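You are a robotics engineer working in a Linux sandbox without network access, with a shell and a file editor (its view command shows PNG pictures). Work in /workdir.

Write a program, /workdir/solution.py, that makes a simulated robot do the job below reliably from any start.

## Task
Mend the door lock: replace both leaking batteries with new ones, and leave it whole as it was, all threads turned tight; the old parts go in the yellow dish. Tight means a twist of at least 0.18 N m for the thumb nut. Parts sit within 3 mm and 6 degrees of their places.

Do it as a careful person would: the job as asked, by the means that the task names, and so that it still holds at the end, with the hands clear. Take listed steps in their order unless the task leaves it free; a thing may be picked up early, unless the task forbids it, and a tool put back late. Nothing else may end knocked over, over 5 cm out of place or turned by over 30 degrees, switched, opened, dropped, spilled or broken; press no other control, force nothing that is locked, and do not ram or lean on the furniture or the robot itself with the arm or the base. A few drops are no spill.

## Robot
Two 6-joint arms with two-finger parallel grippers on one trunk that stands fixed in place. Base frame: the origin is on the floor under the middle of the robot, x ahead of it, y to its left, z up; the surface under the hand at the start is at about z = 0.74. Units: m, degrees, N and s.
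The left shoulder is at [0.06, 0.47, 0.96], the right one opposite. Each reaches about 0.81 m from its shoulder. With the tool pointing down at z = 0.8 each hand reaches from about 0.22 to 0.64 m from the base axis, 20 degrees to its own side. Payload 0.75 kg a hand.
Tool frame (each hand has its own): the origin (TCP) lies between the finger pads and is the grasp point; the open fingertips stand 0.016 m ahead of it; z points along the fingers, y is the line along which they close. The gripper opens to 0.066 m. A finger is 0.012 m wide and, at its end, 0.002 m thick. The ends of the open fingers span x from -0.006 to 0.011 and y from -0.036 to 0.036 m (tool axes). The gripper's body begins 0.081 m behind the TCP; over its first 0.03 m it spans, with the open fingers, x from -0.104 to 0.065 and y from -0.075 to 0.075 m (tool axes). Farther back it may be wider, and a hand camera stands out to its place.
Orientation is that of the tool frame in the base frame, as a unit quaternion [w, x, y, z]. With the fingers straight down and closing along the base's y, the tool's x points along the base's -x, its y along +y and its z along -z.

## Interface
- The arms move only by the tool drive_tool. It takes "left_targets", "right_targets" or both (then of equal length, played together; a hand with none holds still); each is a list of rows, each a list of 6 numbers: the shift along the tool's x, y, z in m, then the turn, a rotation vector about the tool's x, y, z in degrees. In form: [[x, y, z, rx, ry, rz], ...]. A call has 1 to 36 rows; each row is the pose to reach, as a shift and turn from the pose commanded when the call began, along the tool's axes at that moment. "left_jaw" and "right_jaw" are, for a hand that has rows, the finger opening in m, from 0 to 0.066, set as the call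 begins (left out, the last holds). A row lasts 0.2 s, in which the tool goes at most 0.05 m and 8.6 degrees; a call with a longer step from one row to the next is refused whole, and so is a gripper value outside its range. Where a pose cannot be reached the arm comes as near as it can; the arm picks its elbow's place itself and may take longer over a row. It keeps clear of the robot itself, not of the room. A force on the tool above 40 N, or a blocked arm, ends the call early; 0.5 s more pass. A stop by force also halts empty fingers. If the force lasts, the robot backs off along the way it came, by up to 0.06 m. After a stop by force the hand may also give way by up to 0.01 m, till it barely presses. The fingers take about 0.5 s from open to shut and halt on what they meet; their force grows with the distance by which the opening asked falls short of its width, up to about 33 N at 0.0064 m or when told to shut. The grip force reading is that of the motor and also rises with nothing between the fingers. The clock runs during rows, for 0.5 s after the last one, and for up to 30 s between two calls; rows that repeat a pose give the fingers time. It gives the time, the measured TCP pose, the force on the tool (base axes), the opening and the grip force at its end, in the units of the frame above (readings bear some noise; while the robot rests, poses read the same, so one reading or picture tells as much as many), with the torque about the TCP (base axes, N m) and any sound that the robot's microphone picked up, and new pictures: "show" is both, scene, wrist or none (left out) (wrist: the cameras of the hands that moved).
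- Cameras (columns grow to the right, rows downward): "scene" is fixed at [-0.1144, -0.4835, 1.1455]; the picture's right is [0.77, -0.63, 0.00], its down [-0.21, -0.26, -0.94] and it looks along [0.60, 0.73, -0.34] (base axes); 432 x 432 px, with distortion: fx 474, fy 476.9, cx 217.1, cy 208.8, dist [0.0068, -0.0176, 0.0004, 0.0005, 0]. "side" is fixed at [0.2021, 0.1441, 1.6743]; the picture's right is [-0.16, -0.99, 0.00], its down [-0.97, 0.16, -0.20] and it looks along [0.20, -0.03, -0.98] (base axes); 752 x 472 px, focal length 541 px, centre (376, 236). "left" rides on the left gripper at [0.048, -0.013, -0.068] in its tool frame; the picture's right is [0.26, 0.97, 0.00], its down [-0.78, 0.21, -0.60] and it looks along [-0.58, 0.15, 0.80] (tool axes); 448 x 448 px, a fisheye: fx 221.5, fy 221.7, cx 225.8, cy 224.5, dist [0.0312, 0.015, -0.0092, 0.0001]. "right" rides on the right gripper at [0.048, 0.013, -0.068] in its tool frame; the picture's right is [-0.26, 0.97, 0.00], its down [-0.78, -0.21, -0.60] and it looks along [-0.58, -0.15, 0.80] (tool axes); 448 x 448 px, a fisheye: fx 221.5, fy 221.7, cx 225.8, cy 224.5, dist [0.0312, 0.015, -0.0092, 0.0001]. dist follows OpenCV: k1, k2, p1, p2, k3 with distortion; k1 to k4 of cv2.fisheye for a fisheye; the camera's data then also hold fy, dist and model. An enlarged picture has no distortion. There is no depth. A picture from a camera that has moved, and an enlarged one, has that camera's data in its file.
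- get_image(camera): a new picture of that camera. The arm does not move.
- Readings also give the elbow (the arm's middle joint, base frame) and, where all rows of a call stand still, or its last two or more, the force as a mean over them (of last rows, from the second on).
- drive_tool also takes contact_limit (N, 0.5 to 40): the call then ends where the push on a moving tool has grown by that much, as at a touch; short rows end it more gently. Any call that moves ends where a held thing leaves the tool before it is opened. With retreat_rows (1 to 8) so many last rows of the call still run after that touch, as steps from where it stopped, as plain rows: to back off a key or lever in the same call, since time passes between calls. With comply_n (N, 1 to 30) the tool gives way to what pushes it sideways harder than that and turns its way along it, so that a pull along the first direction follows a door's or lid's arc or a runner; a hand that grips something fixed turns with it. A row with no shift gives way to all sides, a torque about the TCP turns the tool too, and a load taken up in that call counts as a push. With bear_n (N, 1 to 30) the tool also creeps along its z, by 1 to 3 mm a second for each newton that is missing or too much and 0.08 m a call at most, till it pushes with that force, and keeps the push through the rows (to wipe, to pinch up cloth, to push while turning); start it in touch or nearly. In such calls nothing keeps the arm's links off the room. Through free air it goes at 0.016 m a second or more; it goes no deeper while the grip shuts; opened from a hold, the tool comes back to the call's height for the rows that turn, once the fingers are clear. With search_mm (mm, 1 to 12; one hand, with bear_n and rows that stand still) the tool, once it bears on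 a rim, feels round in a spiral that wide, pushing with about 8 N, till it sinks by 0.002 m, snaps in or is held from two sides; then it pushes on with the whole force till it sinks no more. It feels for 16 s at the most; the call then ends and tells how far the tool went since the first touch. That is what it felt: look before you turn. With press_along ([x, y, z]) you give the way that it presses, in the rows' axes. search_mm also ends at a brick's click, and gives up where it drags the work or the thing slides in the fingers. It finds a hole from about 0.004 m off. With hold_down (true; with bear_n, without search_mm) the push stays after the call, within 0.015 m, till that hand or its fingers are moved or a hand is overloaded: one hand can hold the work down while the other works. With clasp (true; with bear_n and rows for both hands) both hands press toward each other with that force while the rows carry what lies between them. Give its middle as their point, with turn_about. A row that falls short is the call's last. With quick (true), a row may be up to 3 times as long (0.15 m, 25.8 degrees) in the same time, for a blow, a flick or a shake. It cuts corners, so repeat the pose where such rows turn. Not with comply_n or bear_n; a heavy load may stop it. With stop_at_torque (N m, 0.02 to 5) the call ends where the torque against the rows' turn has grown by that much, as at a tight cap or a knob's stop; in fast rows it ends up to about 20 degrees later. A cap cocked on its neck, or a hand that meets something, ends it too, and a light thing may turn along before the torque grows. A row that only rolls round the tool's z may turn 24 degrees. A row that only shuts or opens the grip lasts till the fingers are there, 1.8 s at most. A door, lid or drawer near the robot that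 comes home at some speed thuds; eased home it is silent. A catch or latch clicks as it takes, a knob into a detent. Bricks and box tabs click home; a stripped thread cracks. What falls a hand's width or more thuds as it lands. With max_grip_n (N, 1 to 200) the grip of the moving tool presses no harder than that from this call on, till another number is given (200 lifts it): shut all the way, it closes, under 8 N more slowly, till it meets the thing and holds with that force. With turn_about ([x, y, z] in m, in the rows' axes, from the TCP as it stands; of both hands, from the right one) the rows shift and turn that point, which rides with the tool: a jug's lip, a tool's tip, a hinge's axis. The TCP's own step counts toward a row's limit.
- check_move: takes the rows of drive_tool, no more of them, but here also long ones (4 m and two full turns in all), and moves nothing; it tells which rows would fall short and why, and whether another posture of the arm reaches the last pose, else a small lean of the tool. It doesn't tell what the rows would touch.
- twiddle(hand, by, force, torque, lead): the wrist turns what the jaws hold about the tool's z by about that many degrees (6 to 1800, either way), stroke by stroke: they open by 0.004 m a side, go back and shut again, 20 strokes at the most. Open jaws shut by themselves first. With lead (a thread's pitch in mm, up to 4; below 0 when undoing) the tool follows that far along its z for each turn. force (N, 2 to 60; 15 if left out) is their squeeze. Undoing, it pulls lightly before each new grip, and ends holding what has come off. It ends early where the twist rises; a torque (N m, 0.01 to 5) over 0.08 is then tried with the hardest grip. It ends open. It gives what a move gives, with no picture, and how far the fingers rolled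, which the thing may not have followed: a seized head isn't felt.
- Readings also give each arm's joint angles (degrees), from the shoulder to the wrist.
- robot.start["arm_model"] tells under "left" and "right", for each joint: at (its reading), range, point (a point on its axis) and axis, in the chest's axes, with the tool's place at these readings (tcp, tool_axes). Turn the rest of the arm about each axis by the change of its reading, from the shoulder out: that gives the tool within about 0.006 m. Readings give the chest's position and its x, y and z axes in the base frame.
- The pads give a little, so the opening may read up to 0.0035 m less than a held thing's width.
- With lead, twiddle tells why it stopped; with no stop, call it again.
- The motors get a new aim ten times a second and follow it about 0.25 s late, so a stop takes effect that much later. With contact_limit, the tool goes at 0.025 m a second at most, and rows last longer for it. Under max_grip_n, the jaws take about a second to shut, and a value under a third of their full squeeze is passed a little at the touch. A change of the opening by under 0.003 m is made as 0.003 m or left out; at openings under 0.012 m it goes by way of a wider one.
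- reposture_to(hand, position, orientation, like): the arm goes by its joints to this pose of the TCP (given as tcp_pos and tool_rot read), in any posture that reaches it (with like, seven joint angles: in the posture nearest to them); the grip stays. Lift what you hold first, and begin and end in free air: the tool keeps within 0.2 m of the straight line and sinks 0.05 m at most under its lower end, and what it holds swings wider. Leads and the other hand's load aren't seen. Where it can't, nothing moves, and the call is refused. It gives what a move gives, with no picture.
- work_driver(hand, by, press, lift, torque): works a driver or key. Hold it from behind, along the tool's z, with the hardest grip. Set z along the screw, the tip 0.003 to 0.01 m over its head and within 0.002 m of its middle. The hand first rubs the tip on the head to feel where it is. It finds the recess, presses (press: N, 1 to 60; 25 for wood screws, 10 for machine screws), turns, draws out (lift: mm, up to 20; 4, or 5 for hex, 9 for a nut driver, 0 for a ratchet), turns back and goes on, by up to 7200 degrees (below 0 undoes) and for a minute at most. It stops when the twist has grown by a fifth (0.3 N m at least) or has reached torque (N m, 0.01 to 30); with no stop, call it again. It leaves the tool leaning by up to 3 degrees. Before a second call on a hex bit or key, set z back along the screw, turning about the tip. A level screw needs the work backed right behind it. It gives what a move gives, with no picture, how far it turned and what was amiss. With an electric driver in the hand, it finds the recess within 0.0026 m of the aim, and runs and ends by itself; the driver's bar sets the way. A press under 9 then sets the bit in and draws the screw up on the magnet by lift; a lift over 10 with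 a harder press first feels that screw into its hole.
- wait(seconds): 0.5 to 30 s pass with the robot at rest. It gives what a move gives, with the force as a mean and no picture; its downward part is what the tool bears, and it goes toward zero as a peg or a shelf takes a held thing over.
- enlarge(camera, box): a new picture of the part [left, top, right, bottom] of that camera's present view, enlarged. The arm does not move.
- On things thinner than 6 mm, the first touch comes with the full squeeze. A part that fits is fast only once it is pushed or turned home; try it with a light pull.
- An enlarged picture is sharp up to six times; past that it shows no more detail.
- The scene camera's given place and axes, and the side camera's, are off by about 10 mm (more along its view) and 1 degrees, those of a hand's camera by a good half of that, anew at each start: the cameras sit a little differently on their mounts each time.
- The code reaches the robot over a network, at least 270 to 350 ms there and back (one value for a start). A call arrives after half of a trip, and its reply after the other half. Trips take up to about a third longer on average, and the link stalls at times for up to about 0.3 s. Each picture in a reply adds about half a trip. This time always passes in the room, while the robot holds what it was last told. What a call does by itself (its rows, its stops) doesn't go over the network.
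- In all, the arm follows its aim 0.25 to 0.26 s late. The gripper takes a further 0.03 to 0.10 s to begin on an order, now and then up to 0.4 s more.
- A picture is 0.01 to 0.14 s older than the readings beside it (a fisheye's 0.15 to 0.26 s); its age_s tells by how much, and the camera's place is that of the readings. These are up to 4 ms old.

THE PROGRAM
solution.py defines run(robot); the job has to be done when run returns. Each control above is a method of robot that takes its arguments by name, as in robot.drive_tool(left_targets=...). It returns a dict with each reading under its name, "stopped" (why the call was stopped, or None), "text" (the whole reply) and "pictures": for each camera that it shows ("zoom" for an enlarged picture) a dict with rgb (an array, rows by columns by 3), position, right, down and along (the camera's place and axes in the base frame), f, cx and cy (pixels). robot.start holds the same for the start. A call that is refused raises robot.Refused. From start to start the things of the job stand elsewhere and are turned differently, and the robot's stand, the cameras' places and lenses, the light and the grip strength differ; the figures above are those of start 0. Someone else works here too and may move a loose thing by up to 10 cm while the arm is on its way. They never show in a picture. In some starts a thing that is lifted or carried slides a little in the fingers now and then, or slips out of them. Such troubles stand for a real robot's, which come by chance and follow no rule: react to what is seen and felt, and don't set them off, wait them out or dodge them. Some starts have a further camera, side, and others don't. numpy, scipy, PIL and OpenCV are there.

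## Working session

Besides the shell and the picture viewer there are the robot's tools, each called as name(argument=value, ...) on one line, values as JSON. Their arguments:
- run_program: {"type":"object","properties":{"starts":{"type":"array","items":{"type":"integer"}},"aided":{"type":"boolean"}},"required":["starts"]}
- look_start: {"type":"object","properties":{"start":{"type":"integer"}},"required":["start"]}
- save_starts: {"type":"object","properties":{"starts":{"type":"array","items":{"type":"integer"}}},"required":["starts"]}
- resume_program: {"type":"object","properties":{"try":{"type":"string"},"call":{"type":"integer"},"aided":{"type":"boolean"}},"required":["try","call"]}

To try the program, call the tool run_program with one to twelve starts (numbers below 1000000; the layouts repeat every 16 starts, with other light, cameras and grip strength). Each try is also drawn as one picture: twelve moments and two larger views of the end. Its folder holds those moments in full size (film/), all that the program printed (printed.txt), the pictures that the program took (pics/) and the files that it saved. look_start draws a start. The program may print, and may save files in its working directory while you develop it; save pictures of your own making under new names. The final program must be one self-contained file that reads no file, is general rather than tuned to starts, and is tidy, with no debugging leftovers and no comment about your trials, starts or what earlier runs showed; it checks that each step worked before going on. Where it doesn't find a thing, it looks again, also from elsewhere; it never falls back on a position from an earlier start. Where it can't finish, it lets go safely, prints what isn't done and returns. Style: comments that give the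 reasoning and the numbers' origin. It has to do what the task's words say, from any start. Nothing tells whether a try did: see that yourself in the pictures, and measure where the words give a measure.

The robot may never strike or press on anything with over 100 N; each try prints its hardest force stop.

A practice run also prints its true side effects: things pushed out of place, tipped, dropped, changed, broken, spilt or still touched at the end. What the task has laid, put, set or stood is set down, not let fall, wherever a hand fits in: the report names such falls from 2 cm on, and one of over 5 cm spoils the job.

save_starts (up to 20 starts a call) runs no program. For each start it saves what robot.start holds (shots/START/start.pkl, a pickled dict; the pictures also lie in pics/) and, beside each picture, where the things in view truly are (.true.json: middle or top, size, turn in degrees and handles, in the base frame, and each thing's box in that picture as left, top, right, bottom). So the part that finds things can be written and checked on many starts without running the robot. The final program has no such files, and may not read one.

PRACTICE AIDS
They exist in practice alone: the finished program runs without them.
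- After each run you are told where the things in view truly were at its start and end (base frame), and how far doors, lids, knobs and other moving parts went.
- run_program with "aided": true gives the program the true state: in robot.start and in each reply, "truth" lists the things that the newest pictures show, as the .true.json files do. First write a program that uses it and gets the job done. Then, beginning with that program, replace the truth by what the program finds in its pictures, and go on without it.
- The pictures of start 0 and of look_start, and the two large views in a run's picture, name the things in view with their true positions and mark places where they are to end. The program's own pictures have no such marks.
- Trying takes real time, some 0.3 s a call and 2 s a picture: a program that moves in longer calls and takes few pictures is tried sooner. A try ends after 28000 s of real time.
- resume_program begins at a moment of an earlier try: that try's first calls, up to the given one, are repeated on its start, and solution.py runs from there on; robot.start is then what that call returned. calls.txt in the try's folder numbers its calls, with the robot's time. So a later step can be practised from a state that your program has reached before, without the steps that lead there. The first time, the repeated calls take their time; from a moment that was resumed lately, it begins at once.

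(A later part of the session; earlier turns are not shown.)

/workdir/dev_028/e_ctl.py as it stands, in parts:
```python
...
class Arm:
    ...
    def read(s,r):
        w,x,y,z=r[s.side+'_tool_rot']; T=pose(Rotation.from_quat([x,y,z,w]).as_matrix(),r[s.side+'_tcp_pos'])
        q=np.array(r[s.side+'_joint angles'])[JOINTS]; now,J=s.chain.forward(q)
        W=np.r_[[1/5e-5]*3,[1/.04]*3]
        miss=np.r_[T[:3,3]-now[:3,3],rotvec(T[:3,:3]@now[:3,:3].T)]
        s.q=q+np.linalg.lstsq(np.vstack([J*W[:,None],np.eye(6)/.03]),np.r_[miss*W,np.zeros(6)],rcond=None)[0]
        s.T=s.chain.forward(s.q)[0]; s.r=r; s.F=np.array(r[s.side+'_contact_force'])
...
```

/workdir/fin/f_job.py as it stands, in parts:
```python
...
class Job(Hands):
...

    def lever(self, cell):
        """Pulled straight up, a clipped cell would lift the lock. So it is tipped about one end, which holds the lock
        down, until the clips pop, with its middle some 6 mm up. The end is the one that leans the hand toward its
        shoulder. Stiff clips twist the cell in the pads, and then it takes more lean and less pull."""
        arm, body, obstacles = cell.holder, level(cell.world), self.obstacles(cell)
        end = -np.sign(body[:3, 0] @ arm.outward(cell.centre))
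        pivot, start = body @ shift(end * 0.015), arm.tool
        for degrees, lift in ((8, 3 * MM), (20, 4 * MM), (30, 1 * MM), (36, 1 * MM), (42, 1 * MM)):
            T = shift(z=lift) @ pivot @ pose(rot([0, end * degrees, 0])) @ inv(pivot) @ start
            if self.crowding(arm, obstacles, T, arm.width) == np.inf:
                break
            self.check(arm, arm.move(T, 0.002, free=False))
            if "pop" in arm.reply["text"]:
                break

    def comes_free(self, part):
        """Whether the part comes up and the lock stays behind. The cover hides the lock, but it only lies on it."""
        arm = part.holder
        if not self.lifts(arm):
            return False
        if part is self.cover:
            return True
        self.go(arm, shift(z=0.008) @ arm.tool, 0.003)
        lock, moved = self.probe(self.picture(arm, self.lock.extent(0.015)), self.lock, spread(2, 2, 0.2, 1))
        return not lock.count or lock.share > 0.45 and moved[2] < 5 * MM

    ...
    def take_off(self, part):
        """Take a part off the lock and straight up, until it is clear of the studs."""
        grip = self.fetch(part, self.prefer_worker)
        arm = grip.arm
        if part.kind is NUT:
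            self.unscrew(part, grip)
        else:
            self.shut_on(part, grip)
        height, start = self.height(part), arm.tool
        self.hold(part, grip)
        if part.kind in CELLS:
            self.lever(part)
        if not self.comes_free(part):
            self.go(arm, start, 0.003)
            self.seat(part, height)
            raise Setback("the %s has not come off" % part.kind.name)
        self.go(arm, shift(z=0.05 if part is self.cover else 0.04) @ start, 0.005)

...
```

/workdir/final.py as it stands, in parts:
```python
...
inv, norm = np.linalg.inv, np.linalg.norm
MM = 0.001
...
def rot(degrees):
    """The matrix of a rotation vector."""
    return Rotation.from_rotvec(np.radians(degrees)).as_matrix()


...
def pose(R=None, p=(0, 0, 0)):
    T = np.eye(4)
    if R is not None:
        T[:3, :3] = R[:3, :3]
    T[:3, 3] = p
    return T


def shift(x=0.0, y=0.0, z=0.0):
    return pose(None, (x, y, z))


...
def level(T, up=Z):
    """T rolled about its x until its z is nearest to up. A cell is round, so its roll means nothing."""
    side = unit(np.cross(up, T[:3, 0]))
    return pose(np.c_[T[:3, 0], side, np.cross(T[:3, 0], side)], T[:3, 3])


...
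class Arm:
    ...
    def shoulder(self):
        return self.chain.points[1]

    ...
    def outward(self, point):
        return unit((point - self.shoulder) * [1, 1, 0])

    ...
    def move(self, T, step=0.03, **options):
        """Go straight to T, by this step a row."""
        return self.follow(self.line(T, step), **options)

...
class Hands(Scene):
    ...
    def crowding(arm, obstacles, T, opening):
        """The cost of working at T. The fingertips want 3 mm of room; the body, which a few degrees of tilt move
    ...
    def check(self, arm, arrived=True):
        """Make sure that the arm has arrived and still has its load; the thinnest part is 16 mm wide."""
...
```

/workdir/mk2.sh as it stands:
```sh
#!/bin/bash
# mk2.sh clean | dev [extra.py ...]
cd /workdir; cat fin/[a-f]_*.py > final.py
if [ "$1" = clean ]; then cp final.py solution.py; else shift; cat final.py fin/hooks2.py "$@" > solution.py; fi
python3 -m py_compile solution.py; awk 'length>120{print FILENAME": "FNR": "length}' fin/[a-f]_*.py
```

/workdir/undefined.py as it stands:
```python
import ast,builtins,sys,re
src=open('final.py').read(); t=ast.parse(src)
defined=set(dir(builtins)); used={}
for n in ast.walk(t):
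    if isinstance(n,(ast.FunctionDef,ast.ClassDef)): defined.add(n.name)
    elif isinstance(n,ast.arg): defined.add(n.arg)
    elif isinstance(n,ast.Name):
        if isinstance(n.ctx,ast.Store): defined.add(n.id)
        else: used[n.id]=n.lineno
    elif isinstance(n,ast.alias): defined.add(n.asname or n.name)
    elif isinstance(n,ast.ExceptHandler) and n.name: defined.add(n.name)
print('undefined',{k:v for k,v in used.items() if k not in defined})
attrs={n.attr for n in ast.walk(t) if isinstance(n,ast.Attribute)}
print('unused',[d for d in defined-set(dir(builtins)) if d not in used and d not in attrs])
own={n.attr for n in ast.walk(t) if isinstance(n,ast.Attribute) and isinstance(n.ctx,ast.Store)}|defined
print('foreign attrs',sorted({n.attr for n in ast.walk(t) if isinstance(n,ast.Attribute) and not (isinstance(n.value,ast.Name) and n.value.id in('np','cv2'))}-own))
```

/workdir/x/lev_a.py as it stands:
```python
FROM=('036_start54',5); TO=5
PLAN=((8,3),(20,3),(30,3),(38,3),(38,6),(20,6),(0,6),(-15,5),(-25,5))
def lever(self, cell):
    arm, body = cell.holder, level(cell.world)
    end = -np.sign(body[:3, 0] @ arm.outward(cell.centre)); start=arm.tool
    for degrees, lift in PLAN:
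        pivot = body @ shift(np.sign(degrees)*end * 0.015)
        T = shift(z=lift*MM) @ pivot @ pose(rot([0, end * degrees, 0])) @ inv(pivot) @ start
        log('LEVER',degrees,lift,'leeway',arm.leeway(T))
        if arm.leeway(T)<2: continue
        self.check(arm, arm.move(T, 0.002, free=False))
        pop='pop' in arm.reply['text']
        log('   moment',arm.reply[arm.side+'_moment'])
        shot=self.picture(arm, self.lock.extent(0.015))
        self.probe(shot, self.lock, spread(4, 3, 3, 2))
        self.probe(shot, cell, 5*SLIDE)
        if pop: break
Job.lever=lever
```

```bash
cd /workdir; cut -c1-170 runs/040_start54/log.txt
```

```text
CHECKPOINT 4 call 177
STEP 4 put a leaking cell in the dish
   cheapest 1.66 ['left', 0, 0, 0]
   see #179 l lock       share 0.81 n 399 chi 5 moved [-0.1 -0.1  0.5] [-0.5  0.   0.1]
   see #179 l leaking cell share 0.79 n 85 chi 3 moved [ 0.6 -0.1  0.8] [0. 0. 0.]
    settle l #184 t 426 p [292.4 226.4 801.7] err [-1.2  0.2 -0.8] rot [0.1 0.3 0.3] w 27.7 F [0.2, -0.5, -1.0] q6 54
lower True l #185 t 428 p [292.6 228.3 780.3] err [-1.   2.1 -2.3] rot [ 0.5  0.2 -0.1] w 27.7 F [-1.4, 3.0, -2.6] q6 54
      trim l #188 t 433 p [293.7 225.8 780.2] err [ 0.1 -0.4 -2.4] rot [-0.2 -0.1 -0.3] w 27.7 F [-0.2, -1.0, -3.1] q6 53
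 shut h0.0 l #189 t 435 p [293.4 226.1 780.3]  w 15.5 F [-1.7, 2.7, -0.2] q6 53
      push l #190 t 437 p [292.  225.6 782.1] err [-0.1 -0.4 -3.6] rot [0.1 0.1 0.3] w 15.5 F [10.9, -12.9, -8.1] q6 69
      push l #191 t 441 p [287.1 225.4 785.4] err [-2.5 -0.3 -4.6] rot [0.2 0.4 0.1] w 15.5 F [7.7, -14.2, -15.8] q6 99
   #192 drive_tool: None ['heard: pop']
lifts True l #192 t 443 p [285.5 226.9 794.6]  w 15.5 F [3.4, -5.3, -9.1] q6 96
   see #194 l lock       share 0.88 n 341 chi 14 moved [-0.1 -6.4  0.4] [-0.4 -0.4 -1.9]
      probe lock  0.88 [-0.1 -6.4  0.4] [-0.4 -0.4 -1.9] obj 16103
   see #196 l leaking cell share 0.76 n 55 chi 12 moved [-0.6 -0.2  1.9] [0.  8.9 0.5]
      probe leaking cell  0.76 [-0.6 -0.2  1.9] [0.  8.9 0.5] obj 277
   see #196 l leaking cell share 0.76 n 55 chi 12 moved [-0.6 -0.2  1.9] [0.  8.9 0.5]
   cheapest 0.99 [[0.241, -0.033, 0.75], 167.053, 0]
   see #199 l leaking cell share 0.95 n 54 chi 1 moved [-0.   0.1  0.2] [0.  0.4 0.4]
      probe leaking cell  0.95 [-0.   0.1  0.2] [0.  0.4 0.4] obj 18
   see #199 l leaking cell share 0.95 n 54 chi 1 moved [-0.   0.1  0.2] [0.  0.4 0.4]
   see #200 l yellow dish share 0.99 n 121 chi 5 moved [ 0.8 -5.9 -0.8] [-0.3  0.1 -0.6]
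lower True l #202 t 472 p [239.5 -31.6 767.3] err [-0.8  0.5  0.7] rot [-0.   0.1 -0.1] w 15.5 F [5.3, -11.1, -1.9] q6 -129
   see #205 l leaking cell share 0.74 n 95 chi 8 moved [-0.5  4.   2.7] [ 0.2  0.5 -0.8]
CHECKPOINT 5 call 205
STEP 5 put a leaking cell in the dish
   cheapest 1.70 ['left', 0, 0, 0]
   see #208 l lock       share 0.87 n 520 chi 28 moved [-1.4 -9.5 -0.3] [-1.1  0.5 -1.3]
   see #208 l leaking cell share 0.80 n 81 chi 1 moved [ 0.6 -0.2  0.2] [-0.   0.   0.2]
    settle l #210 t 491 p [296.1 188.1 802.4] err [-0.6 -0.2 -0.1] rot [-0.1  0.5  0.5] w 27.4 F [-0.2, 2.1, -0.7] q6 55
lower True l #211 t 493 p [296.4 188.8 781.3] err [-0.3  0.5 -1.2] rot [ 0.2  0.1 -0.1] w 27.4 F [-2.1, 1.5, -3.7] q6 55
      trim l #211 t 493 p [296.4 188.8 781.3] err [-0.3  0.5 -1.2] rot [ 0.2  0.1 -0.1] w 27.4 F [-2.1, 1.5, -3.7] q6 55
 shut h0.0 l #212 t 495 p [296.3 188.5 781.4]  w 15.5 F [0.2, 0.2, -1.0] q6 55
      push l #213 t 497 p [294.3 187.5 783.2] err [-0.6 -0.8 -3.6] rot [0.1 0.3 0.4] w 15.5 F [8.6, -10.2, -8.1] q6 69
      push l #214 t 500 p [289.7 186.2 786.3] err [-2.5 -1.8 -4.6] rot [-0.2  0.5  0.1] w 15.5 F [5.9, -14.1, -15.8] q6 95
      push l #215 t 503 p [287.3 185.6 786.6] err [-2.2 -2.2 -3.5] rot [ 0.   0.2 -0.4] w 15.5 F [3.0, -8.7, -3.8] q6 119
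lifts True l #216 t 506 p [286.  186.8 793.6]  w 15.5 F [3.6, -7.5, -11.2] q6 115
   see #218 l lock       share 0.59 n 279 chi 34 moved [ 0.4 -6.7  6.2] [ 0.6 -1.3 -1. ]
      probe lock  0.59 [ 0.4 -6.7  6.2] [ 0.6 -1.3 -1. ] obj 9019
   #219 drive_tool: None ['heard: pop']
PRINT Trying again, as the leaking cell has not come off.
   cheapest 1.69 ['left', 0, 0, 0]
   see #223 l lock       share 0.82 n 513 chi 29 moved [-0.9 -3.7 -0.1] [-0.1  0.2 -1.2]
   see #223 l leaking cell share 0.47 n 72 chi 3 moved [0.3 1.2 0.4] [ 0.   0.  -0.4]
   see #223 l leaking cell share 0.47 n 72 chi 2 moved [0.3 1.2 0.4] [-0.   0.  -0.8]
   see #223 l leaking cell share 0.51 n 73 chi 15 moved [13.3  4.1 -0.3] [ 0.  -0.   4.2]
    settle l #226 t 527 p [295.2 187.5 803.8] err [-0.  -0.6  1.2] rot [-0.4  0.1  0.4] w 27.4 F [-2.9, 5.5, -0.6] q6 54
lower True l #227 t 530 p [294.8 189.1 783.2] err [-0.4  1.   0.6] rot [ 0.1 -0.  -0. ] w 27.4 F [0.9, 0.0, -1.3] q6 54
      trim l #229 t 533 p [295.6 188.4 783.3] err [0.3 0.3 0.7] rot [-0.4  0.  -0.4] w 26.7 F [-3.8, 4.7, 2.1] q6 53
 shut h0.0 l #230 t 534 p [295.3 187.6 783.3]  w 15.8 F [-2.0, 4.3, 0.7] q6 54
      push l #231 t 537 p [293.8 186.7 788.3] err [ 0.2 -0.7 -0.4] rot [ 0.  -0.1 -0.2] w 15.8 F [7.3, -9.2, -6.4] q6 68
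      push l #232 t 540 p [290.6 186.4 794. ] err [ 0.  -0.7  1.2] rot [-0.2 -0.2  0.1] w 15.8 F [5.9, -10.0, -5.7] q6 95
      push l #233 t 543 p [287.2 186.6 792.2] err [-0.2 -0.2  0.2] rot [ 0.1 -0.1  0.1] w 15.8 F [2.9, -1.2, 5.2] q6 119
lifts True l #234 t 545 p [289.1 183.9 808.8]  w 15.8 F [3.3, -5.8, -0.7] q6 116
   see #236 l lock       share 0.82 n 509 chi 21 moved [ 4.7 -5.3  0.4] [-0.2 -1.5 -0.8]
      probe lock  0.82 [ 4.7 -5.3  0.4] [-0.2 -1.5 -0.8] obj 12549
   see #238 l leaking cell share 0.17 n 55 chi 18 moved [-3.9 -0.3  2.7] [ 0.  -2.7  0.3]
      probe leaking cell  0.17 [-3.9 -0.3  2.7] [ 0.  -2.7  0.3] obj 1893
   see #238 l leaking cell share 0.17 n 55 chi 18 moved [-3.9 -0.3  2.7] [ 0.  -2.7  0.3]
   see #238 l leaking cell share 0.52 n 50 chi 32 moved [13.9  0.3 10.7] [  0.1 -47.7  -2.7]
   cheapest 0.82 [[0.258, -0.002, 0.749], 362.204, 0]
   see #240 l leaking cell share 0.13 n 56 chi 1 moved [ 0.4 -0.1  0.3] [-0.   1.4 -0.4]
      probe leaking cell  0.13 [ 0.4 -0.1  0.3] [-0.   1.4 -0.4] obj 22
   see #240 l leaking cell share 0.13 n 56 chi 1 moved [ 0.4 -0.1  0.3] [-0.   1.4 -0.4]
   see #240 l leaking cell share 0.55 n 51 chi 29 moved [12.7  0.2 11.3] [  0.2 -44.9  -2.5]
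   see #241 l yellow dish share 0.98 n 128 chi 31 moved [ -2.6 -11.5   0.4] [-1.1  0.7  0.8]
lower True l #245 t 570 p [253.1  -2.8 764.8] err [0.3 0.7 0.9] rot [-0.5  0.1 -0. ] w 15.5 F [8.8, -12.6, -0.7] q6 53
   see #248 l leaking cell share 0.70 n 107 chi 1 moved [ 1.  -0.1  1.1] [-0.1 -0.2  0.7]
```

```bash
cd /workdir; sed -i 's/^PLAN=.*/PLAN=((8,3),(20,4),(10,6),(0,8),(-8,6),(-16,4),(-24,3),(0,8),(20,4),(30,2))/' x/lev_a.py; ./mk2.sh dev x/lev_a.py
```

```text
(no output)
```

resume_program(try="036_start54", call=205)

```text
start 54: the program ran to its end; ended at 545 s after 28 calls; force stops 0; side effects: none; picture: runs/041_start54/film.png
truly, at the start (base frame, m): door lock middle [0.324, 0.27, 0.778], turned -84.0 degrees; battery cover middle [0.298, 0.211, 0.779], turned -84.0 degrees; fresh battery middle [0.492, 0.065, 0.748], turned -107.0 degrees; fresh battery middle [0.407, 0.207, 0.755], turned 13.0 degrees; thumb nut middle [0.292, 0.261, 0.803], turned -84.0 degrees; thumb nut middle [0.303, 0.162, 0.803], turned -84.0 degrees; yellow dish top [0.25, -0.024, 0.75], turned -89.0 degrees; yellow dish middle [0.25, -0.024, 0.758], turned -89.0 degrees; cell rest middle [0.385, -0.017, 0.753], turned -89.0 degrees; repair tray middle [0.307, 0.172, 0.747], turned -89.0 degrees; recycling tub middle [0.418, -0.21, 0.75], turned -90.0 degrees; leaflet middle [0.659, 0.243, 0.873], turned -96.0 degrees
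truly, at the end (base frame, m): door lock middle [0.321, 0.269, 0.778], turned -85.0 degrees; battery cover middle [0.506, 0.326, 0.757], turned -89.0 degrees; fresh battery middle [0.492, 0.065, 0.748], turned -107.0 degrees; fresh battery middle [0.408, 0.207, 0.755], turned 13.0 degrees; thumb nut middle [0.36, 0.314, 0.753], turned -24.0 degrees; thumb nut middle [0.312, 0.091, 0.753], turned -9.0 degrees; leaking battery middle [0.265, -0.024, 0.759], turned 166.0 degrees; leaking battery middle [0.233, -0.006, 0.759], turned 91.0 degrees; yellow dish top [0.251, -0.024, 0.75], turned -89.0 degrees; recycling tub middle [0.418, -0.21, 0.75], turned -90.0 degrees; repair tray middle [0.307, 0.172, 0.747], turned -89.0 degrees; green tea tin middle [0.368, -0.83, 0.777], turned -90.0 degrees
```

```bash
cd /workdir; grep -v "see #" runs/041_start54/log.txt | cut -c1-170
```

```text
CHECKPOINT 5 call 205
STEP 5 put a leaking cell in the dish
   cheapest 1.70 ['left', 0, 0, 0]
    settle l #208 t 484 p [297.  188.  802.7] err [ 0.4 -0.1  0.2] rot [ 0.  -0.1  0.1] w 27.4 F [2.9, -2.8, 0.2] q6 56
lower True l #209 t 487 p [296.8 188.  781. ] err [ 0.2 -0.1 -1.5] rot [0.2 0.1 0.1] w 27.4 F [-0.9, 0.3, -1.4] q6 56
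      trim l #209 t 487 p [296.8 188.  781. ] err [ 0.2 -0.1 -1.5] rot [0.2 0.1 0.1] w 27.4 F [-0.9, 0.3, -1.4] q6 56
shut h-0.0 l #210 t 489 p [296.8 187.9 781. ]  w 15.5 F [0.4, -1.4, 0.1] q6 56
LEVER 8 3 leeway 49.204002322319255
      push l #211 t 491 p [295.2 186.8 782.9] err [-0.2 -1.  -3.6] rot [-0.1  0.2  0.1] w 15.5 F [9.6, -11.8, -10.6] q6 69
   moment [0.16, 0.23, 0.12]
      probe lock  0.83 [ 1.4 -1.   0.3] [ 0.2 -0.3 -0.1] obj 1297
      probe leaking cell  0.70 [-0.2 -0.3  0.7] [0.  4.4 1. ] obj 20
LEVER 20 4 leeway 50.63769514936291
      push l #213 t 495 p [289.9 185.9 786.7] err [-2.9 -1.6 -4.1] rot [0.  0.5 0.1] w 15.5 F [6.4, -13.1, -14.2] q6 96
   moment [0.18, 0.24, 0.12]
      probe lock  0.83 [ 1.9 -4.3  1.5] [ 0.  -1.3 -1. ] obj 5508
      probe leaking cell  0.73 [-1.8 -0.5  3. ] [-0.  13.7  0.2] obj 185
LEVER 10 6 leeway 50.03132083566612
   #215 drive_tool: None ['heard: pop']
      push l #215 t 500 p [294.4 186.1 790.6] err [-0.7 -1.6  0.5] rot [-0.  -0.3 -0.2] w 15.5 F [-2.1, 1.3, -7.7] q6 74
   moment [-0.24, -0.16, -0.06]
      probe lock  0.86 [ 0.9 -3.3  0.3] [ 0.1 -0.4 -0.8] obj 5335
      probe leaking cell  0.69 [-1.  -0.1  1.6] [ 0.  10.5  0.4] obj 93
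lifts True l #217 t 504 p [295.1 185.1 804.4]  w 15.5 F [5.1, -5.5, -1.5] q6 73
      probe lock  0.84 [ 1.2 -3.1  0.3] [-0.1 -0.4 -0.9] obj 2513
      probe leaking cell  0.75 [-1.1 -0.1  2. ] [ 0.  11.3  0.3] obj 299
   cheapest 1.55 [[0.223, -0.011, 0.75], 182.088, 0]
      probe leaking cell  0.93 [-0.1  0.   0.2] [0.  0.3 0.2] obj 9
lower True l #227 t 528 p [221.6 -11.8 767.5] err [ 0.5 -0.7  0.6] rot [-0.4  0.   0.1] w 15.5 F [6.6, -14.1, -0.3] q6 -117
```

```bash
cd /workdir; python3 - <<'E'
import re
s=open('fin/f_job.py').read()
a=s.index('    def lever(self, cell):'); b=s.index('    def comes_free(self, part):')
s=s[:a]+'''    def unclip(self, cell):
        """Pulled straight up, a clipped cell would lift the lock. So it is rocked under a pull of some 12 N, with one
        end holding the lock down while the other comes up, until the clips pop. The hand leans toward its shoulder."""
        arm, body, obstacles = cell.holder, level(cell.world), self.obstacles(cell)
        way, start = -np.sign(body[:3, 0] @ arm.outward(cell.centre)), arm.tool
        for degrees, lift in ((8, 5), (20, 9), (10, 9), (0, 9), (20, 10), (0, 10)):
            T = shift(z=lift * MM) @ body @ pose(rot([0, way * degrees, 0])) @ inv(body) @ start
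            if self.crowding(arm, obstacles, T, arm.width) < np.inf:
                self.check(arm, arm.move(T, 0.002, free=False))
                if "pop" in arm.reply["text"]:
                    return

'''+s[b:]
s=s.replace('self.lever(part)','self.unclip(part)')
open('fin/f_job.py','w').write(s)
E
./mk2.sh dev; python3 undefined.py | head -2
```

```text
undefined {}
unused ['_', 'run']
```

run_program(starts=[54,41,42,43,44,45,47,55,56,62,64,65])

```text
start 54: the program ran to its end; ended at 1199 s after 548 calls; force stops 0; side effects: none; picture: runs/042_start54/film.png
truly, at the start (base frame, m): door lock middle [0.324, 0.27, 0.778], turned -84.0 degrees; battery cover middle [0.298, 0.211, 0.779], turned -84.0 degrees; fresh battery middle [0.492, 0.065, 0.748], turned -107.0 degrees; fresh battery middle [0.407, 0.207, 0.755], turned 13.0 degrees; thumb nut middle [0.292, 0.261, 0.803], turned -84.0 degrees; thumb nut middle [0.303, 0.162, 0.803], turned -84.0 degrees; yellow dish top [0.25, -0.024, 0.75], turned -89.0 degrees; yellow dish middle [0.25, -0.024, 0.758], turned -89.0 degrees; cell rest middle [0.385, -0.017, 0.753], turned -89.0 degrees; repair tray middle [0.307, 0.172, 0.747], turned -89.0 degrees; recycling tub middle [0.418, -0.21, 0.75], turned -90.0 degrees; leaflet middle [0.659, 0.243, 0.873], turned -96.0 degrees
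truly, at the end (base frame, m): door lock middle [0.321, 0.267, 0.778], turned -86.0 degrees; battery cover middle [0.293, 0.21, 0.779], turned -86.0 degrees; fresh battery middle [0.293, 0.19, 0.774], turned -87.0 degrees; fresh battery middle [0.291, 0.228, 0.774], turned 98.0 degrees; thumb nut middle [0.289, 0.259, 0.803], turned 61.0 degrees; thumb nut middle [0.295, 0.16, 0.803], turned 38.0 degrees; leaking battery middle [0.254, -0.029, 0.759], turned 76.0 degrees; leaking battery middle [0.259, -0.004, 0.759], turned 76.0 degrees; yellow dish top [0.252, -0.025, 0.75], turned -89.0 degrees; recycling tub middle [0.418, -0.21, 0.75], turned -90.0 degrees; repair tray middle [0.308, 0.171, 0.747], turned -89.0 degrees; green tea tin middle [0.368, -0.83, 0.777], turned -90.0 degrees
Both cells are changed, the old ones lie in the dish, and the lock is closed with its nuts tight.

start 41: the program ran to its end; ended at 89 s after 66 calls; force stops 0; side effects: none; picture: runs/042_start41/film.png
truly, at the start (base frame, m): door lock middle [0.408, 0.348, 0.778], turned -92.0 degrees; battery cover middle [0.374, 0.294, 0.779], turned -92.0 degrees; fresh battery middle [0.394, 0.162, 0.754], turned 86.0 degrees; fresh battery middle [0.502, 0.049, 0.761], turned 178.0 degrees; thumb nut middle [0.375, 0.344, 0.803], turned -92.0 degrees; thumb nut middle [0.372, 0.244, 0.803], turned -92.0 degrees; yellow dish top [0.284, 0.029, 0.75], turned -96.0 degrees; yellow dish middle [0.284, 0.029, 0.758], turned -96.0 degrees; cell rest middle [0.419, 0.02, 0.753], turned -96.0 degrees; repair tray middle [0.364, 0.217, 0.747], turned -96.0 degrees; recycling tub middle [0.468, -0.26, 0.75], turned -90.0 degrees
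truly, at the end (base frame, m): door lock middle [0.408, 0.348, 0.778], turned -92.0 degrees; battery cover middle [0.374, 0.294, 0.779], turned -92.0 degrees; fresh battery middle [0.394, 0.161, 0.755], turned 86.0 degrees; fresh battery middle [0.613, 0.023, 0.748], turned -10.0 degrees; thumb nut middle [0.375, 0.344, 0.803], turned -92.0 degrees; thumb nut middle [0.372, 0.244, 0.803], turned -92.0 degrees; yellow dish top [0.284, 0.029, 0.75], turned -96.0 degrees; repair tray middle [0.364, 0.217, 0.747], turned -96.0 degrees; recycling tub middle [0.468, -0.26, 0.75], turned -90.0 degrees
Trying again, as the right hand's camera does not show its fingers.
Trying again, as the right hand's camera does not show its fingers.
Trying again, as the right hand's camera does not show its fingers.
Trying again, as the right hand's camera does not show its fingers.
Trying again, as the right hand's camera does not show its fingers.
Trying again, as the right hand's camera does not show its fingers.
Trying again, as the right hand's camera does not show its fingers.
Trying again, as the right hand's camera does not show its fingers.
Stopped, as one step has failed eight times. Not done: find the things on the bench; take off a thumb nut; take off a thumb nut; take off the cover; take off the strap; put a leaking cell in the dish; put a leaking cell in the dish; put in a fresh cell; put in a fresh cell; count the fresh cells in the lock; put on the strap; put on the cover; put on and tighten a thumb nut; put on and tighten a thumb nut; count the leaking cells in the dish.

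start 42: the program ran to its end; ended at 1416 s after 601 calls; force stops 0; side effects: none; picture: runs/042_start42/film.png
truly, at the start (base frame, m): door lock middle [0.413, 0.183, 0.778], turned -126.0 degrees; battery cover middle [0.354, 0.158, 0.779], turned -126.0 degrees; fresh battery middle [0.535, -0.005, 0.754], turned -156.0 degrees; fresh battery middle [0.589, -0.073, 0.748], turned 175.0 degrees; thumb nut middle [0.383, 0.198, 0.803], turned -126.0 degrees; thumb nut middle [0.324, 0.118, 0.803], turned -126.0 degrees; yellow dish top [0.347, -0.075, 0.75], turned -87.0 degrees; yellow dish middle [0.347, -0.075, 0.758], turned -87.0 degrees; cell rest middle [0.481, -0.064, 0.753], turned -87.0 degrees; repair tray middle [0.398, 0.122, 0.747], turned -87.0 degrees; recycling tub middle [0.518, -0.26, 0.75], turned -90.0 degrees; leaflet middle [0.738, 0.1, 0.873], turned -85.0 degrees
truly, at the end (base frame, m): door lock middle [0.411, 0.183, 0.778], turned -128.0 degrees; battery cover middle [0.352, 0.16, 0.779], turned -128.0 degrees; fresh battery middle [0.364, 0.174, 0.774], turned 55.0 degrees; fresh battery middle [0.34, 0.144, 0.774], turned -129.0 degrees; thumb nut middle [0.382, 0.199, 0.803], turned -7.0 degrees; thumb nut middle [0.321, 0.12, 0.803], turned -36.0 degrees; leaking battery middle [0.339, -0.064, 0.759], turned -132.0 degrees; leaking battery middle [0.349, -0.105, 0.759], turned -132.0 degrees; yellow dish top [0.348, -0.076, 0.75], turned -87.0 degrees; recycling tub middle [0.518, -0.26, 0.75], turned -90.0 degrees; repair tray middle [0.399, 0.121, 0.747], turned -87.0 degrees
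Both cells are changed, the old ones lie in the dish, and the lock is closed with its nuts tight.

start 43: the program ran to its end; ended at 1255 s after 571 calls; force stops 0; side effects: none; picture: runs/042_start43/film.png
truly, at the start (base frame, m): door lock middle [0.379, 0.202, 0.778], turned -73.0 degrees; battery cover middle [0.364, 0.139, 0.779], turned -73.0 degrees; fresh battery middle [0.46, -0.171, 0.748], turned 86.0 degrees; fresh battery middle [0.537, 0.02, 0.748], turned -17.0 degrees; thumb nut middle [0.349, 0.187, 0.803], turned -73.0 degrees; thumb nut middle [0.379, 0.092, 0.803], turned -73.0 degrees; yellow dish top [0.289, -0.061, 0.75], turned -91.0 degrees; yellow dish middle [0.289, -0.061, 0.758], turned -91.0 degrees; cell rest middle [0.424, -0.058, 0.753], turned -91.0 degrees; repair tray middle [0.353, 0.133, 0.747], turned -91.0 degrees; recycling tub middle [0.468, -0.26, 0.75], turned -90.0 degrees; leaflet middle [0.71, 0.116, 0.873], turned -80.0 degrees
truly, at the end (base frame, m): door lock middle [0.375, 0.2, 0.778], turned -75.0 degrees; battery cover middle [0.358, 0.139, 0.779], turned -74.0 degrees; fresh battery middle [0.353, 0.157, 0.774], turned -74.0 degrees; fresh battery middle [0.363, 0.12, 0.773], turned -74.0 degrees; thumb nut middle [0.345, 0.186, 0.803], turned 48.0 degrees; thumb nut middle [0.371, 0.09, 0.803], turned 3.0 degrees; leaking battery middle [0.295, -0.054, 0.759], turned -77.0 degrees; leaking battery middle [0.301, -0.087, 0.759], turned -76.0 degrees; yellow dish top [0.289, -0.061, 0.75], turned -91.0 degrees; recycling tub middle [0.468, -0.26, 0.75], turned -90.0 degrees; repair tray middle [0.353, 0.133, 0.747], turned -91.0 degrees
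Both cells are changed, the old ones lie in the dish, and the lock is closed with its nuts tight.

start 44: the program ran to its end; ended at 699 s after 299 calls; force stops 0; side effects: none; picture: runs/042_start44/film.png
truly, at the start (base frame, m): door lock middle [0.361, 0.298, 0.778], turned -77.0 degrees; battery cover middle [0.341, 0.237, 0.779], turned -77.0 degrees; fresh battery middle [0.58, 0.031, 0.749], turned 144.0 degrees; fresh battery middle [0.433, 0.084, 0.76], turned -155.0 degrees; thumb nut middle [0.33, 0.286, 0.803], turned -77.0 degrees; thumb nut middle [0.353, 0.188, 0.803], turned -77.0 degrees; yellow dish top [0.3, 0.032, 0.75], turned -91.0 degrees; yellow dish middle [0.3, 0.032, 0.758], turned -91.0 degrees; cell rest middle [0.435, 0.035, 0.753], turned -91.0 degrees; repair tray middle [0.362, 0.226, 0.747], turned -91.0 degrees; recycling tub middle [0.468, -0.21, 0.75], turned -90.0 degrees
truly, at the end (base frame, m): door lock middle [0.359, 0.298, 0.778], turned -77.0 degrees; battery strap middle [0.465, 0.239, 0.75], turned -90.0 degrees; battery cover middle [0.457, 0.427, 0.763], turned -91.0 degrees; fresh battery middle [0.649, 0.036, 0.749], turned -152.0 degrees; fresh battery middle [0.335, 0.255, 0.773], turned -77.0 degrees; thumb nut middle [0.406, 0.304, 0.753], turned -20.0 degrees; thumb nut middle [0.418, 0.253, 0.753], turned -4.0 degrees; leaking battery middle [0.304, 0.037, 0.759], turned -76.0 degrees; leaking battery middle [0.318, 0.01, 0.759], turned -76.0 degrees; yellow dish top [0.3, 0.032, 0.75], turned -91.0 degrees; repair tray middle [0.362, 0.226, 0.747], turned -91.0 degrees; recycling tub middle [0.468, -0.21, 0.75], turned -90.0 degrees; green tea tin middle [0.418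, -0.83, 0.777], turned -90.0 degrees
Trying again, as there is no sign of the fresh cell.
Stopped, as the fresh cell is nowhere to be seen. Not done: put in a fresh cell; count the fresh cells in the lock; put on the strap; put on the cover; put on and tighten a thumb nut; put on and tighten a thumb nut; count the leaking cells in the dish.

start 45: the program ran to its end; ended at 1232 s after 552 calls; force stops 0; side effects: none; picture: runs/042_start45/film.png
truly, at the start (base frame, m): door lock middle [0.357, 0.203, 0.778], turned -96.0 degrees; battery cover middle [0.319, 0.151, 0.779], turned -96.0 degrees; fresh battery middle [0.484, 0.163, 0.762], turned -58.0 degrees; fresh battery middle [0.473, 0.038, 0.759], turned -91.0 degrees; thumb nut middle [0.324, 0.201, 0.803], turned -96.0 degrees; thumb nut middle [0.313, 0.102, 0.803], turned -96.0 degrees; yellow dish top [0.29, -0.063, 0.75], turned -86.0 degrees; yellow dish middle [0.29, -0.063, 0.758], turned -86.0 degrees; cell rest middle [0.425, -0.049, 0.753], turned -86.0 degrees; repair tray middle [0.337, 0.135, 0.747], turned -86.0 degrees; leaflet middle [0.636, 0.08, 0.873], turned -88.0 degrees; recycling tub middle [0.418, -0.26, 0.75], turned -90.0 degrees
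truly, at the end (base frame, m): door lock middle [0.353, 0.202, 0.778], turned -99.0 degrees; battery cover middle [0.313, 0.152, 0.779], turned -99.0 degrees; fresh battery middle [0.31, 0.133, 0.773], turned -99.0 degrees; fresh battery middle [0.316, 0.171, 0.774], turned -98.0 degrees; thumb nut middle [0.32, 0.202, 0.803], turned -13.0 degrees; thumb nut middle [0.305, 0.103, 0.803], turned 20.0 degrees; leaking battery middle [0.291, -0.066, 0.759], turned -102.0 degrees; leaking battery middle [0.309, -0.04, 0.759], turned -102.0 degrees; yellow dish top [0.291, -0.065, 0.75], turned -86.0 degrees; recycling tub middle [0.418, -0.26, 0.75], turned -90.0 degrees; repair tray middle [0.338, 0.134, 0.747], turned -86.0 degrees
Both cells are changed, the old ones lie in the dish, and the lock is closed with its nuts tight.

start 47: the program ran to its end; ended at 1174 s after 542 calls; force stops 0; side effects: none; picture: runs/042_start47/film.png
truly, at the start (base frame, m): door lock middle [0.395, 0.249, 0.778], turned -81.0 degrees; battery cover middle [0.37, 0.19, 0.779], turned -81.0 degrees; fresh battery middle [0.284, 0.224, 0.755], turned 0.0 degrees; fresh battery middle [0.514, 0.172, 0.748], turned 144.0 degrees; thumb nut middle [0.363, 0.24, 0.803], turned -81.0 degrees; thumb nut middle [0.378, 0.141, 0.803], turned -81.0 degrees; yellow dish top [0.304, 0.026, 0.75], turned -83.0 degrees; yellow dish middle [0.304, 0.026, 0.758], turned -83.0 degrees; cell rest middle [0.437, 0.047, 0.753], turned -83.0 degrees; repair tray middle [0.34, 0.226, 0.747], turned -83.0 degrees; recycling tub middle [0.418, -0.21, 0.75], turned -90.0 degrees; leaflet middle [0.663, 0.192, 0.873], turned -88.0 degrees
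truly, at the end (base frame, m): door lock middle [0.394, 0.248, 0.778], turned -82.0 degrees; battery cover middle [0.369, 0.189, 0.779], turned -82.0 degrees; fresh battery middle [0.371, 0.171, 0.773], turned -82.0 degrees; fresh battery middle [0.366, 0.208, 0.773], turned -83.0 degrees; thumb nut middle [0.362, 0.239, 0.803], turned 9.0 degrees; thumb nut middle [0.375, 0.14, 0.803], turned 74.0 degrees; leaking battery middle [0.303, 0.03, 0.759], turned -83.0 degrees; leaking battery middle [0.327, 0.003, 0.759], turned -98.0 degrees; yellow dish top [0.305, 0.025, 0.75], turned -83.0 degrees; repair tray middle [0.341, 0.226, 0.747], turned -83.0 degrees; recycling tub middle [0.418, -0.21, 0.75], turned -90.0 degrees; green tea tin middle [0.368, -0.83, 0.777], turned -90.0 degrees; spoon beaker middle [0.458, -0.83, 0.777], turned -90.0 degrees
Both cells are changed, the old ones lie in the dish, and the lock is closed with its nuts tight.

start 55: the program ran to its end; ended at 1460 s after 612 calls; force stops 0; side effects: none; picture: runs/042_start55/film.png
truly, at the start (base frame, m): door lock middle [0.388, 0.123, 0.778], turned -97.0 degrees; battery cover middle [0.349, 0.073, 0.779], turned -97.0 degrees; fresh battery middle [0.539, 0.024, 0.748], turned -144.0 degrees; fresh battery middle [0.543, -0.104, 0.748], turned -73.0 degrees; thumb nut middle [0.355, 0.122, 0.803], turned -97.0 degrees; thumb nut middle [0.343, 0.023, 0.803], turned -97.0 degrees; yellow dish top [0.308, -0.12, 0.75], turned -90.0 degrees; yellow dish middle [0.308, -0.12, 0.758], turned -90.0 degrees; cell rest middle [0.443, -0.115, 0.753], turned -90.0 degrees; repair tray middle [0.368, 0.075, 0.747], turned -90.0 degrees; recycling tub middle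 [0.468, -0.31, 0.75], turned -90.0 degrees
truly, at the end (base frame, m): door lock middle [0.383, 0.124, 0.778], turned -99.0 degrees; battery cover middle [0.342, 0.075, 0.779], turned -99.0 degrees; fresh battery middle [0.345, 0.094, 0.774], turned 78.0 degrees; fresh battery middle [0.339, 0.056, 0.773], turned -99.0 degrees; thumb nut middle [0.35, 0.124, 0.803], turned -59.0 degrees; thumb nut middle [0.334, 0.025, 0.803], turned 3.0 degrees; leaking battery middle [0.298, -0.1, 0.759], turned -92.0 degrees; leaking battery middle [0.3, -0.137, 0.759], turned -89.0 degrees; yellow dish top [0.308, -0.118, 0.75], turned -90.0 degrees; recycling tub middle [0.468, -0.31, 0.75], turned -90.0 degrees; yellow dish middle [0.308, -0.118, 0.758], turned -90.0 degrees
Trying again, as the right hand's camera does not show its fingers.
Both cells are changed, the old ones lie in the dish, and the lock is closed with its nuts tight.

start 56: the program ran to its end; ended at 1331 s after 560 calls; force stops 0; side effects: none; picture: runs/042_start56/film.png
truly, at the start (base frame, m): door lock middle [0.405, 0.203, 0.778], turned -80.0 degrees; battery cover middle [0.383, 0.143, 0.779], turned -80.0 degrees; fresh battery middle [0.549, -0.048, 0.759], turned 79.0 degrees; fresh battery middle [0.426, -0.164, 0.755], turned 61.0 degrees; thumb nut middle [0.374, 0.192, 0.803], turned -80.0 degrees; thumb nut middle [0.392, 0.094, 0.803], turned -80.0 degrees; yellow dish top [0.386, -0.03, 0.75], turned -4.0 degrees; yellow dish middle [0.386, -0.03, 0.758], turned -4.0 degrees; cell rest middle [0.485, -0.11, 0.753], turned -94.0 degrees; repair tray middle [0.423, 0.085, 0.747], turned -94.0 degrees; recycling tub middle [0.468, -0.31, 0.75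], turned -90.0 degrees; leaflet middle [0.727, 0.035, 0.873], turned -85.0 degrees
truly, at the end (base frame, m): door lock middle [0.403, 0.201, 0.778], turned -81.0 degrees; battery cover middle [0.379, 0.141, 0.779], turned -81.0 degrees; fresh battery middle [0.382, 0.123, 0.773], turned -81.0 degrees; fresh battery middle [0.376, 0.16, 0.773], turned -81.0 degrees; thumb nut middle [0.371, 0.191, 0.803], turned 34.0 degrees; thumb nut middle [0.387, 0.092, 0.803], turned 45.0 degrees; leaking battery middle [0.384, -0.026, 0.759], turned -80.0 degrees; leaking battery middle [0.421, -0.016, 0.759], turned -78.0 degrees; yellow dish top [0.386, -0.029, 0.75], turned -4.0 degrees; recycling tub middle [0.468, -0.31, 0.75], turned -90.0 degrees
Both cells are changed, the old ones lie in the dish, and the lock is closed with its nuts tight.

start 62: the program ran to its end; ended at 1282 s after 541 calls; force stops 0; side effects: none; picture: runs/042_start62/film.png
truly, at the start (base frame, m): door lock middle [0.365, 0.155, 0.778], turned -97.0 degrees; battery cover middle [0.326, 0.104, 0.779], turned -97.0 degrees; fresh battery middle [0.487, 0.102, 0.755], turned 55.0 degrees; fresh battery middle [0.567, 0.013, 0.749], turned -179.0 degrees; thumb nut middle [0.332, 0.153, 0.803], turned -97.0 degrees; thumb nut middle [0.32, 0.054, 0.803], turned -97.0 degrees; yellow dish top [0.306, -0.154, 0.75], turned -94.0 degrees; yellow dish middle [0.306, -0.154, 0.758], turned -94.0 degrees; repair tray middle [0.38, 0.036, 0.747], turned -94.0 degrees; cell rest middle [0.441, -0.158, 0.753], turned -94.0 degrees; leaflet middle [0.689, 0.072, 0.873], turned -86.0 degrees
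truly, at the end (base frame, m): door lock middle [0.364, 0.153, 0.778], turned -98.0 degrees; battery cover middle [0.324, 0.103, 0.779], turned -98.0 degrees; fresh battery middle [0.327, 0.122, 0.774], turned -98.0 degrees; fresh battery middle [0.322, 0.084, 0.773], turned -98.0 degrees; thumb nut middle [0.331, 0.153, 0.803], turned -23.0 degrees; thumb nut middle [0.317, 0.054, 0.803], turned 52.0 degrees; leaking battery middle [0.3, -0.156, 0.759], turned -93.0 degrees; leaking battery middle [0.323, -0.128, 0.759], turned -171.0 degrees; yellow dish top [0.307, -0.154, 0.75], turned -94.0 degrees; recycling tub middle [0.468, -0.41, 0.75], turned -90.0 degrees; yellow dish middle [0.307, -0.154, 0.758], turned -94.0 degrees; cell rest middle [0.442, -0.16, 0.753], turned -94.0 degrees
Both cells are changed, the old ones lie in the dish, and the lock is closed with its nuts tight.

start 64: the program ran to its end; ended at 1336 s after 588 calls; force stops 0; side effects: none; picture: runs/042_start64/film.png
truly, at the start (base frame, m): door lock middle [0.392, 0.184, 0.778], turned -71.0 degrees; battery cover middle [0.379, 0.121, 0.779], turned -71.0 degrees; fresh battery middle [0.541, -0.064, 0.748], turned -31.0 degrees; fresh battery middle [0.456, -0.158, 0.755], turned 121.0 degrees; thumb nut middle [0.363, 0.169, 0.803], turned -71.0 degrees; thumb nut middle [0.395, 0.074, 0.803], turned -71.0 degrees; yellow dish top [0.279, -0.101, 0.75], turned -90.0 degrees; yellow dish middle [0.279, -0.101, 0.758], turned -90.0 degrees; repair tray middle [0.34, 0.093, 0.747], turned -90.0 degrees; cell rest middle [0.414, -0.097, 0.753], turned -90.0 degrees; leaflet middle [0.7, 0.099, 0.873], turned -90.0 degrees; recycling tub middle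 [0.468, -0.31, 0.75], turned -90.0 degrees
truly, at the end (base frame, m): door lock middle [0.39, 0.182, 0.778], turned -72.0 degrees; battery cover middle [0.375, 0.119, 0.779], turned -72.0 degrees; fresh battery middle [0.381, 0.101, 0.773], turned -72.0 degrees; fresh battery middle [0.37, 0.138, 0.773], turned -73.0 degrees; thumb nut middle [0.36, 0.167, 0.803], turned 45.0 degrees; thumb nut middle [0.391, 0.072, 0.803], turned 7.0 degrees; leaking battery middle [0.279, -0.079, 0.759], turned -91.0 degrees; leaking battery middle [0.291, -0.112, 0.759], turned -76.0 degrees; yellow dish top [0.279, -0.099, 0.75], turned -90.0 degrees; recycling tub middle [0.468, -0.31, 0.75], turned -90.0 degrees; yellow dish middle [0.279, -0.099, 0.758], turned -90.0 degrees
Both cells are changed, the old ones lie in the dish, and the lock is closed with its nuts tight.

start 65: the program ran to its end; ended at 1269 s after 548 calls; force stops 0; side effects: none; picture: runs/042_start65/film.png
truly, at the start (base frame, m): door lock middle [0.41, 0.141, 0.778], turned -73.0 degrees; battery cover middle [0.394, 0.079, 0.779], turned -73.0 degrees; fresh battery middle [0.363, -0.037, 0.755], turned 86.0 degrees; fresh battery middle [0.505, -0.063, 0.755], turned -178.0 degrees; thumb nut middle [0.38, 0.126, 0.803], turned -73.0 degrees; thumb nut middle [0.408, 0.031, 0.803], turned -73.0 degrees; yellow dish top [0.315, -0.116, 0.75], turned -97.0 degrees; yellow dish middle [0.315, -0.116, 0.758], turned -97.0 degrees; repair tray middle [0.397, 0.07, 0.747], turned -97.0 degrees; cell rest middle [0.45, -0.127, 0.753], turned -97.0 degrees; recycling tub middle [0.468, -0.31, 0.75], turned -90.0 degrees; leaflet middle [0.698, 0.082, 0.873], turned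 -91.0 degrees
truly, at the end (base frame, m): door lock middle [0.407, 0.139, 0.778], turned -75.0 degrees; battery cover middle [0.39, 0.078, 0.779], turned -75.0 degrees; fresh battery middle [0.385, 0.096, 0.773], turned -75.0 degrees; fresh battery middle [0.395, 0.059, 0.774], turned -76.0 degrees; thumb nut middle [0.377, 0.125, 0.803], turned 41.0 degrees; thumb nut middle [0.403, 0.029, 0.803], turned 32.0 degrees; leaking battery middle [0.307, -0.104, 0.759], turned -67.0 degrees; leaking battery middle [0.32, -0.15, 0.759], turned -109.0 degrees; yellow dish top [0.316, -0.117, 0.75], turned -97.0 degrees; recycling tub middle [0.468, -0.31, 0.75], turned -90.0 degrees; yellow dish middle [0.316, -0.117, 0.758], turned -97.0 degrees
Both cells are changed, the old ones lie in the dish, and the lock is closed with its nuts tight.
```

```bash
cd /workdir; grep -e fingers -e PRINT runs/042_start41/log.txt | cut -c1-150 | head -24;  grep -e fingers -e PRINT runs/042_start55/log.txt | cut -c1-150 | head; echo; grep -h "see.*fingers" runs/036_start*/log.txt runs/042_start{54,42,43,44,45,47,56,62,64,65}/log.txt | awk '{printf "%s:%s(%s) ", $3,$6,$10}'; ls runs/042_start41 | grep see_ | head -8
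```

```text
   see #3 l fingers    share 0.92 n 112 chi 3 moved [ 3.6  1.2 -4.3] [-0.3  0.4 -0.4]
   see #5 l fingers    share 1.00 n 82 chi 4 moved [0.1 0.1 0.2] [ 0.1 -0.1  0.1]
   see #8 r fingers    share 0.44 n 103 chi 11 moved [ 15.3  -0.1 -12.8] [ 0.2 -0.1  0.1]
PRINT Trying again, as the right hand's camera does not show its fingers.
   see #12 l fingers    share 0.92 n 112 chi 1 moved [-0.  -0.  -0.1] [-0.1  0.1 -0.1]
   see #14 l fingers    share 1.00 n 82 chi 2 moved [0.1 0.1 0.1] [ 0.  -0.   0.1]
   see #17 r fingers    share 0.45 n 103 chi 12 moved [ 15.4  -0.1 -12.8] [ 0.2 -0.1  0.2]
PRINT Trying again, as the right hand's camera does not show its fingers.
   see #20 l fingers    share 0.92 n 112 chi 1 moved [-0. -0. -0.] [-0.   0.  -0.1]
   see #22 l fingers    share 1.00 n 82 chi 1 moved [0.1 0.  0.1] [ 0. -0.  0.]
   see #25 r fingers    share 0.45 n 103 chi 12 moved [ 15.5  -0.1 -12.8] [0.2 0.  0.4]
PRINT Trying again, as the right hand's camera does not show its fingers.
   see #28 l fingers    share 0.92 n 112 chi 1 moved [-0. -0. -0.] [-0.  0. -0.]
   see #30 l fingers    share 1.00 n 82 chi 1 moved [0.1 0.  0. ] [ 0. -0.  0.]
   see #33 r fingers    share 0.44 n 102 chi 12 moved [ 15.7  -0.2 -12.9] [-0.  -0.1  0.1]
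PRINT Trying again, as the right hand's camera does not show its fingers.
   see #36 l fingers    share 0.92 n 112 chi 1 moved [-0. -0. -0.] [-0.  0. -0.]
   see #38 l fingers    share 1.00 n 82 chi 1 moved [0.1 0.  0. ] [ 0. -0.  0.]
   see #41 r fingers    share 0.48 n 103 chi 11 moved [ 15.3  -0.1 -12.8] [ 0.2 -0.   0.2]
PRINT Trying again, as the right hand's camera does not show its fingers.
   see #44 l fingers    share 0.92 n 112 chi 1 moved [-0. -0. -0.] [-0.  0. -0.]
   see #46 l fingers    share 1.00 n 82 chi 1 moved [0. 0. 0.] [ 0. -0.  0.]
   see #49 r fingers    share 0.48 n 103 chi 12 moved [ 15.5  -0.1 -12.8] [ 0.2 -0.1  0.3]
PRINT Trying again, as the right hand's camera does not show its fingers.
   see #3 l fingers    share 0.95 n 112 chi 1 moved [ 1.2 -0.1  1.7] [-0.5  0.1 -0.2]
   see #5 l fingers    share 0.95 n 83 chi 2 moved [0.1 0.1 0.3] [ 0.  -0.1  0.1]
   see #8 r fingers    share 0.69 n 108 chi 8 moved [ 6.7  5.6 -4.3] [-0.7 -0.2  0.9]
PRINT Trying again, as the right hand's camera does not show its fingers.
   see #12 l fingers    share 0.95 n 112 chi 1 moved [-0.  -0.1 -0. ] [-0.1  0.  -0.1]
   see #14 l fingers    share 0.95 n 83 chi 1 moved [0.  0.  0.1] [ 0.  -0.   0.1]
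   see #17 r fingers    share 0.90 n 104 chi 11 moved [ 10.2   3.8 -14.8] [ 0.6  0.3 -0. ]
   see #19 r fingers    share 0.87 n 112 chi 4 moved [ 0.2 -0.3  0.2] [-0.3 -0.1 -0.3]
PRINT Both cells are changed, the old ones lie in the dish, and the lock is closed with its nuts tight.

l:0.97(6) l:0.96(1) r:0.80(3) r:0.91(3) l:0.98(5) l:0.78(4) r:0.96(4) r:0.80(2) l:0.99(10) l:0.81(6) r:0.87(4) r:0.92(3) l:0.91(2) l:0.98(4) r:0.92(6) r:0.92(4) l:0.95(4) l:0.82(2) r:0.86(4) r:0.89(3) l:0.94(1) l:0.90(1) r:0.84(8) r:0.82(2) l:0.88(6) l:0.89(2) r:0.87(2) r:0.99(2) l:0.88(1) l:0.99(3) r:0.89(2) r:0.94(3) l:0.92(8) l:0.95(8) r:0.79(5) r:0.97(5) l:0.98(8) l:0.81(3) r:0.88(10) r:0.92(6) l:0.98(8) l:0.81(3) r:0.88(10) r:0.92(6) l:0.92(4) l:0.92(3) r:0.93(3) r:0.89(2) l:0.90(3) l:0.99(4) r:0.82(2) r:0.92(2) l:0.91(5) l:0.96(2) r:0.98(3) r:0.91(3) l:0.92(1) l:0.84(1) r:0.84(1) r:0.96(2) l:0.93(2) l:0.91(2) r:0.83(2) r:0.92(2) l:0.92(2) l:0.92(2) r:0.93(8) r:0.75(3) l:0.93(2) l:0.91(1) r:0.90(4) r:0.98(3) l:0.92(3) l:0.93(4) r:0.88(3) r:0.94(4) l:0.73(6) l:0.72(2) r:0.84(2) r:0.88(2) see_0003_fingers.jpg
see_0005_fingers.jpg
see_0008_fingers.jpg
see_0012_fingers.jpg
see_0014_fingers.jpg
see_0017_fingers.jpg
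see_0020_fingers.jpg
see_0022_fingers.jpg
```

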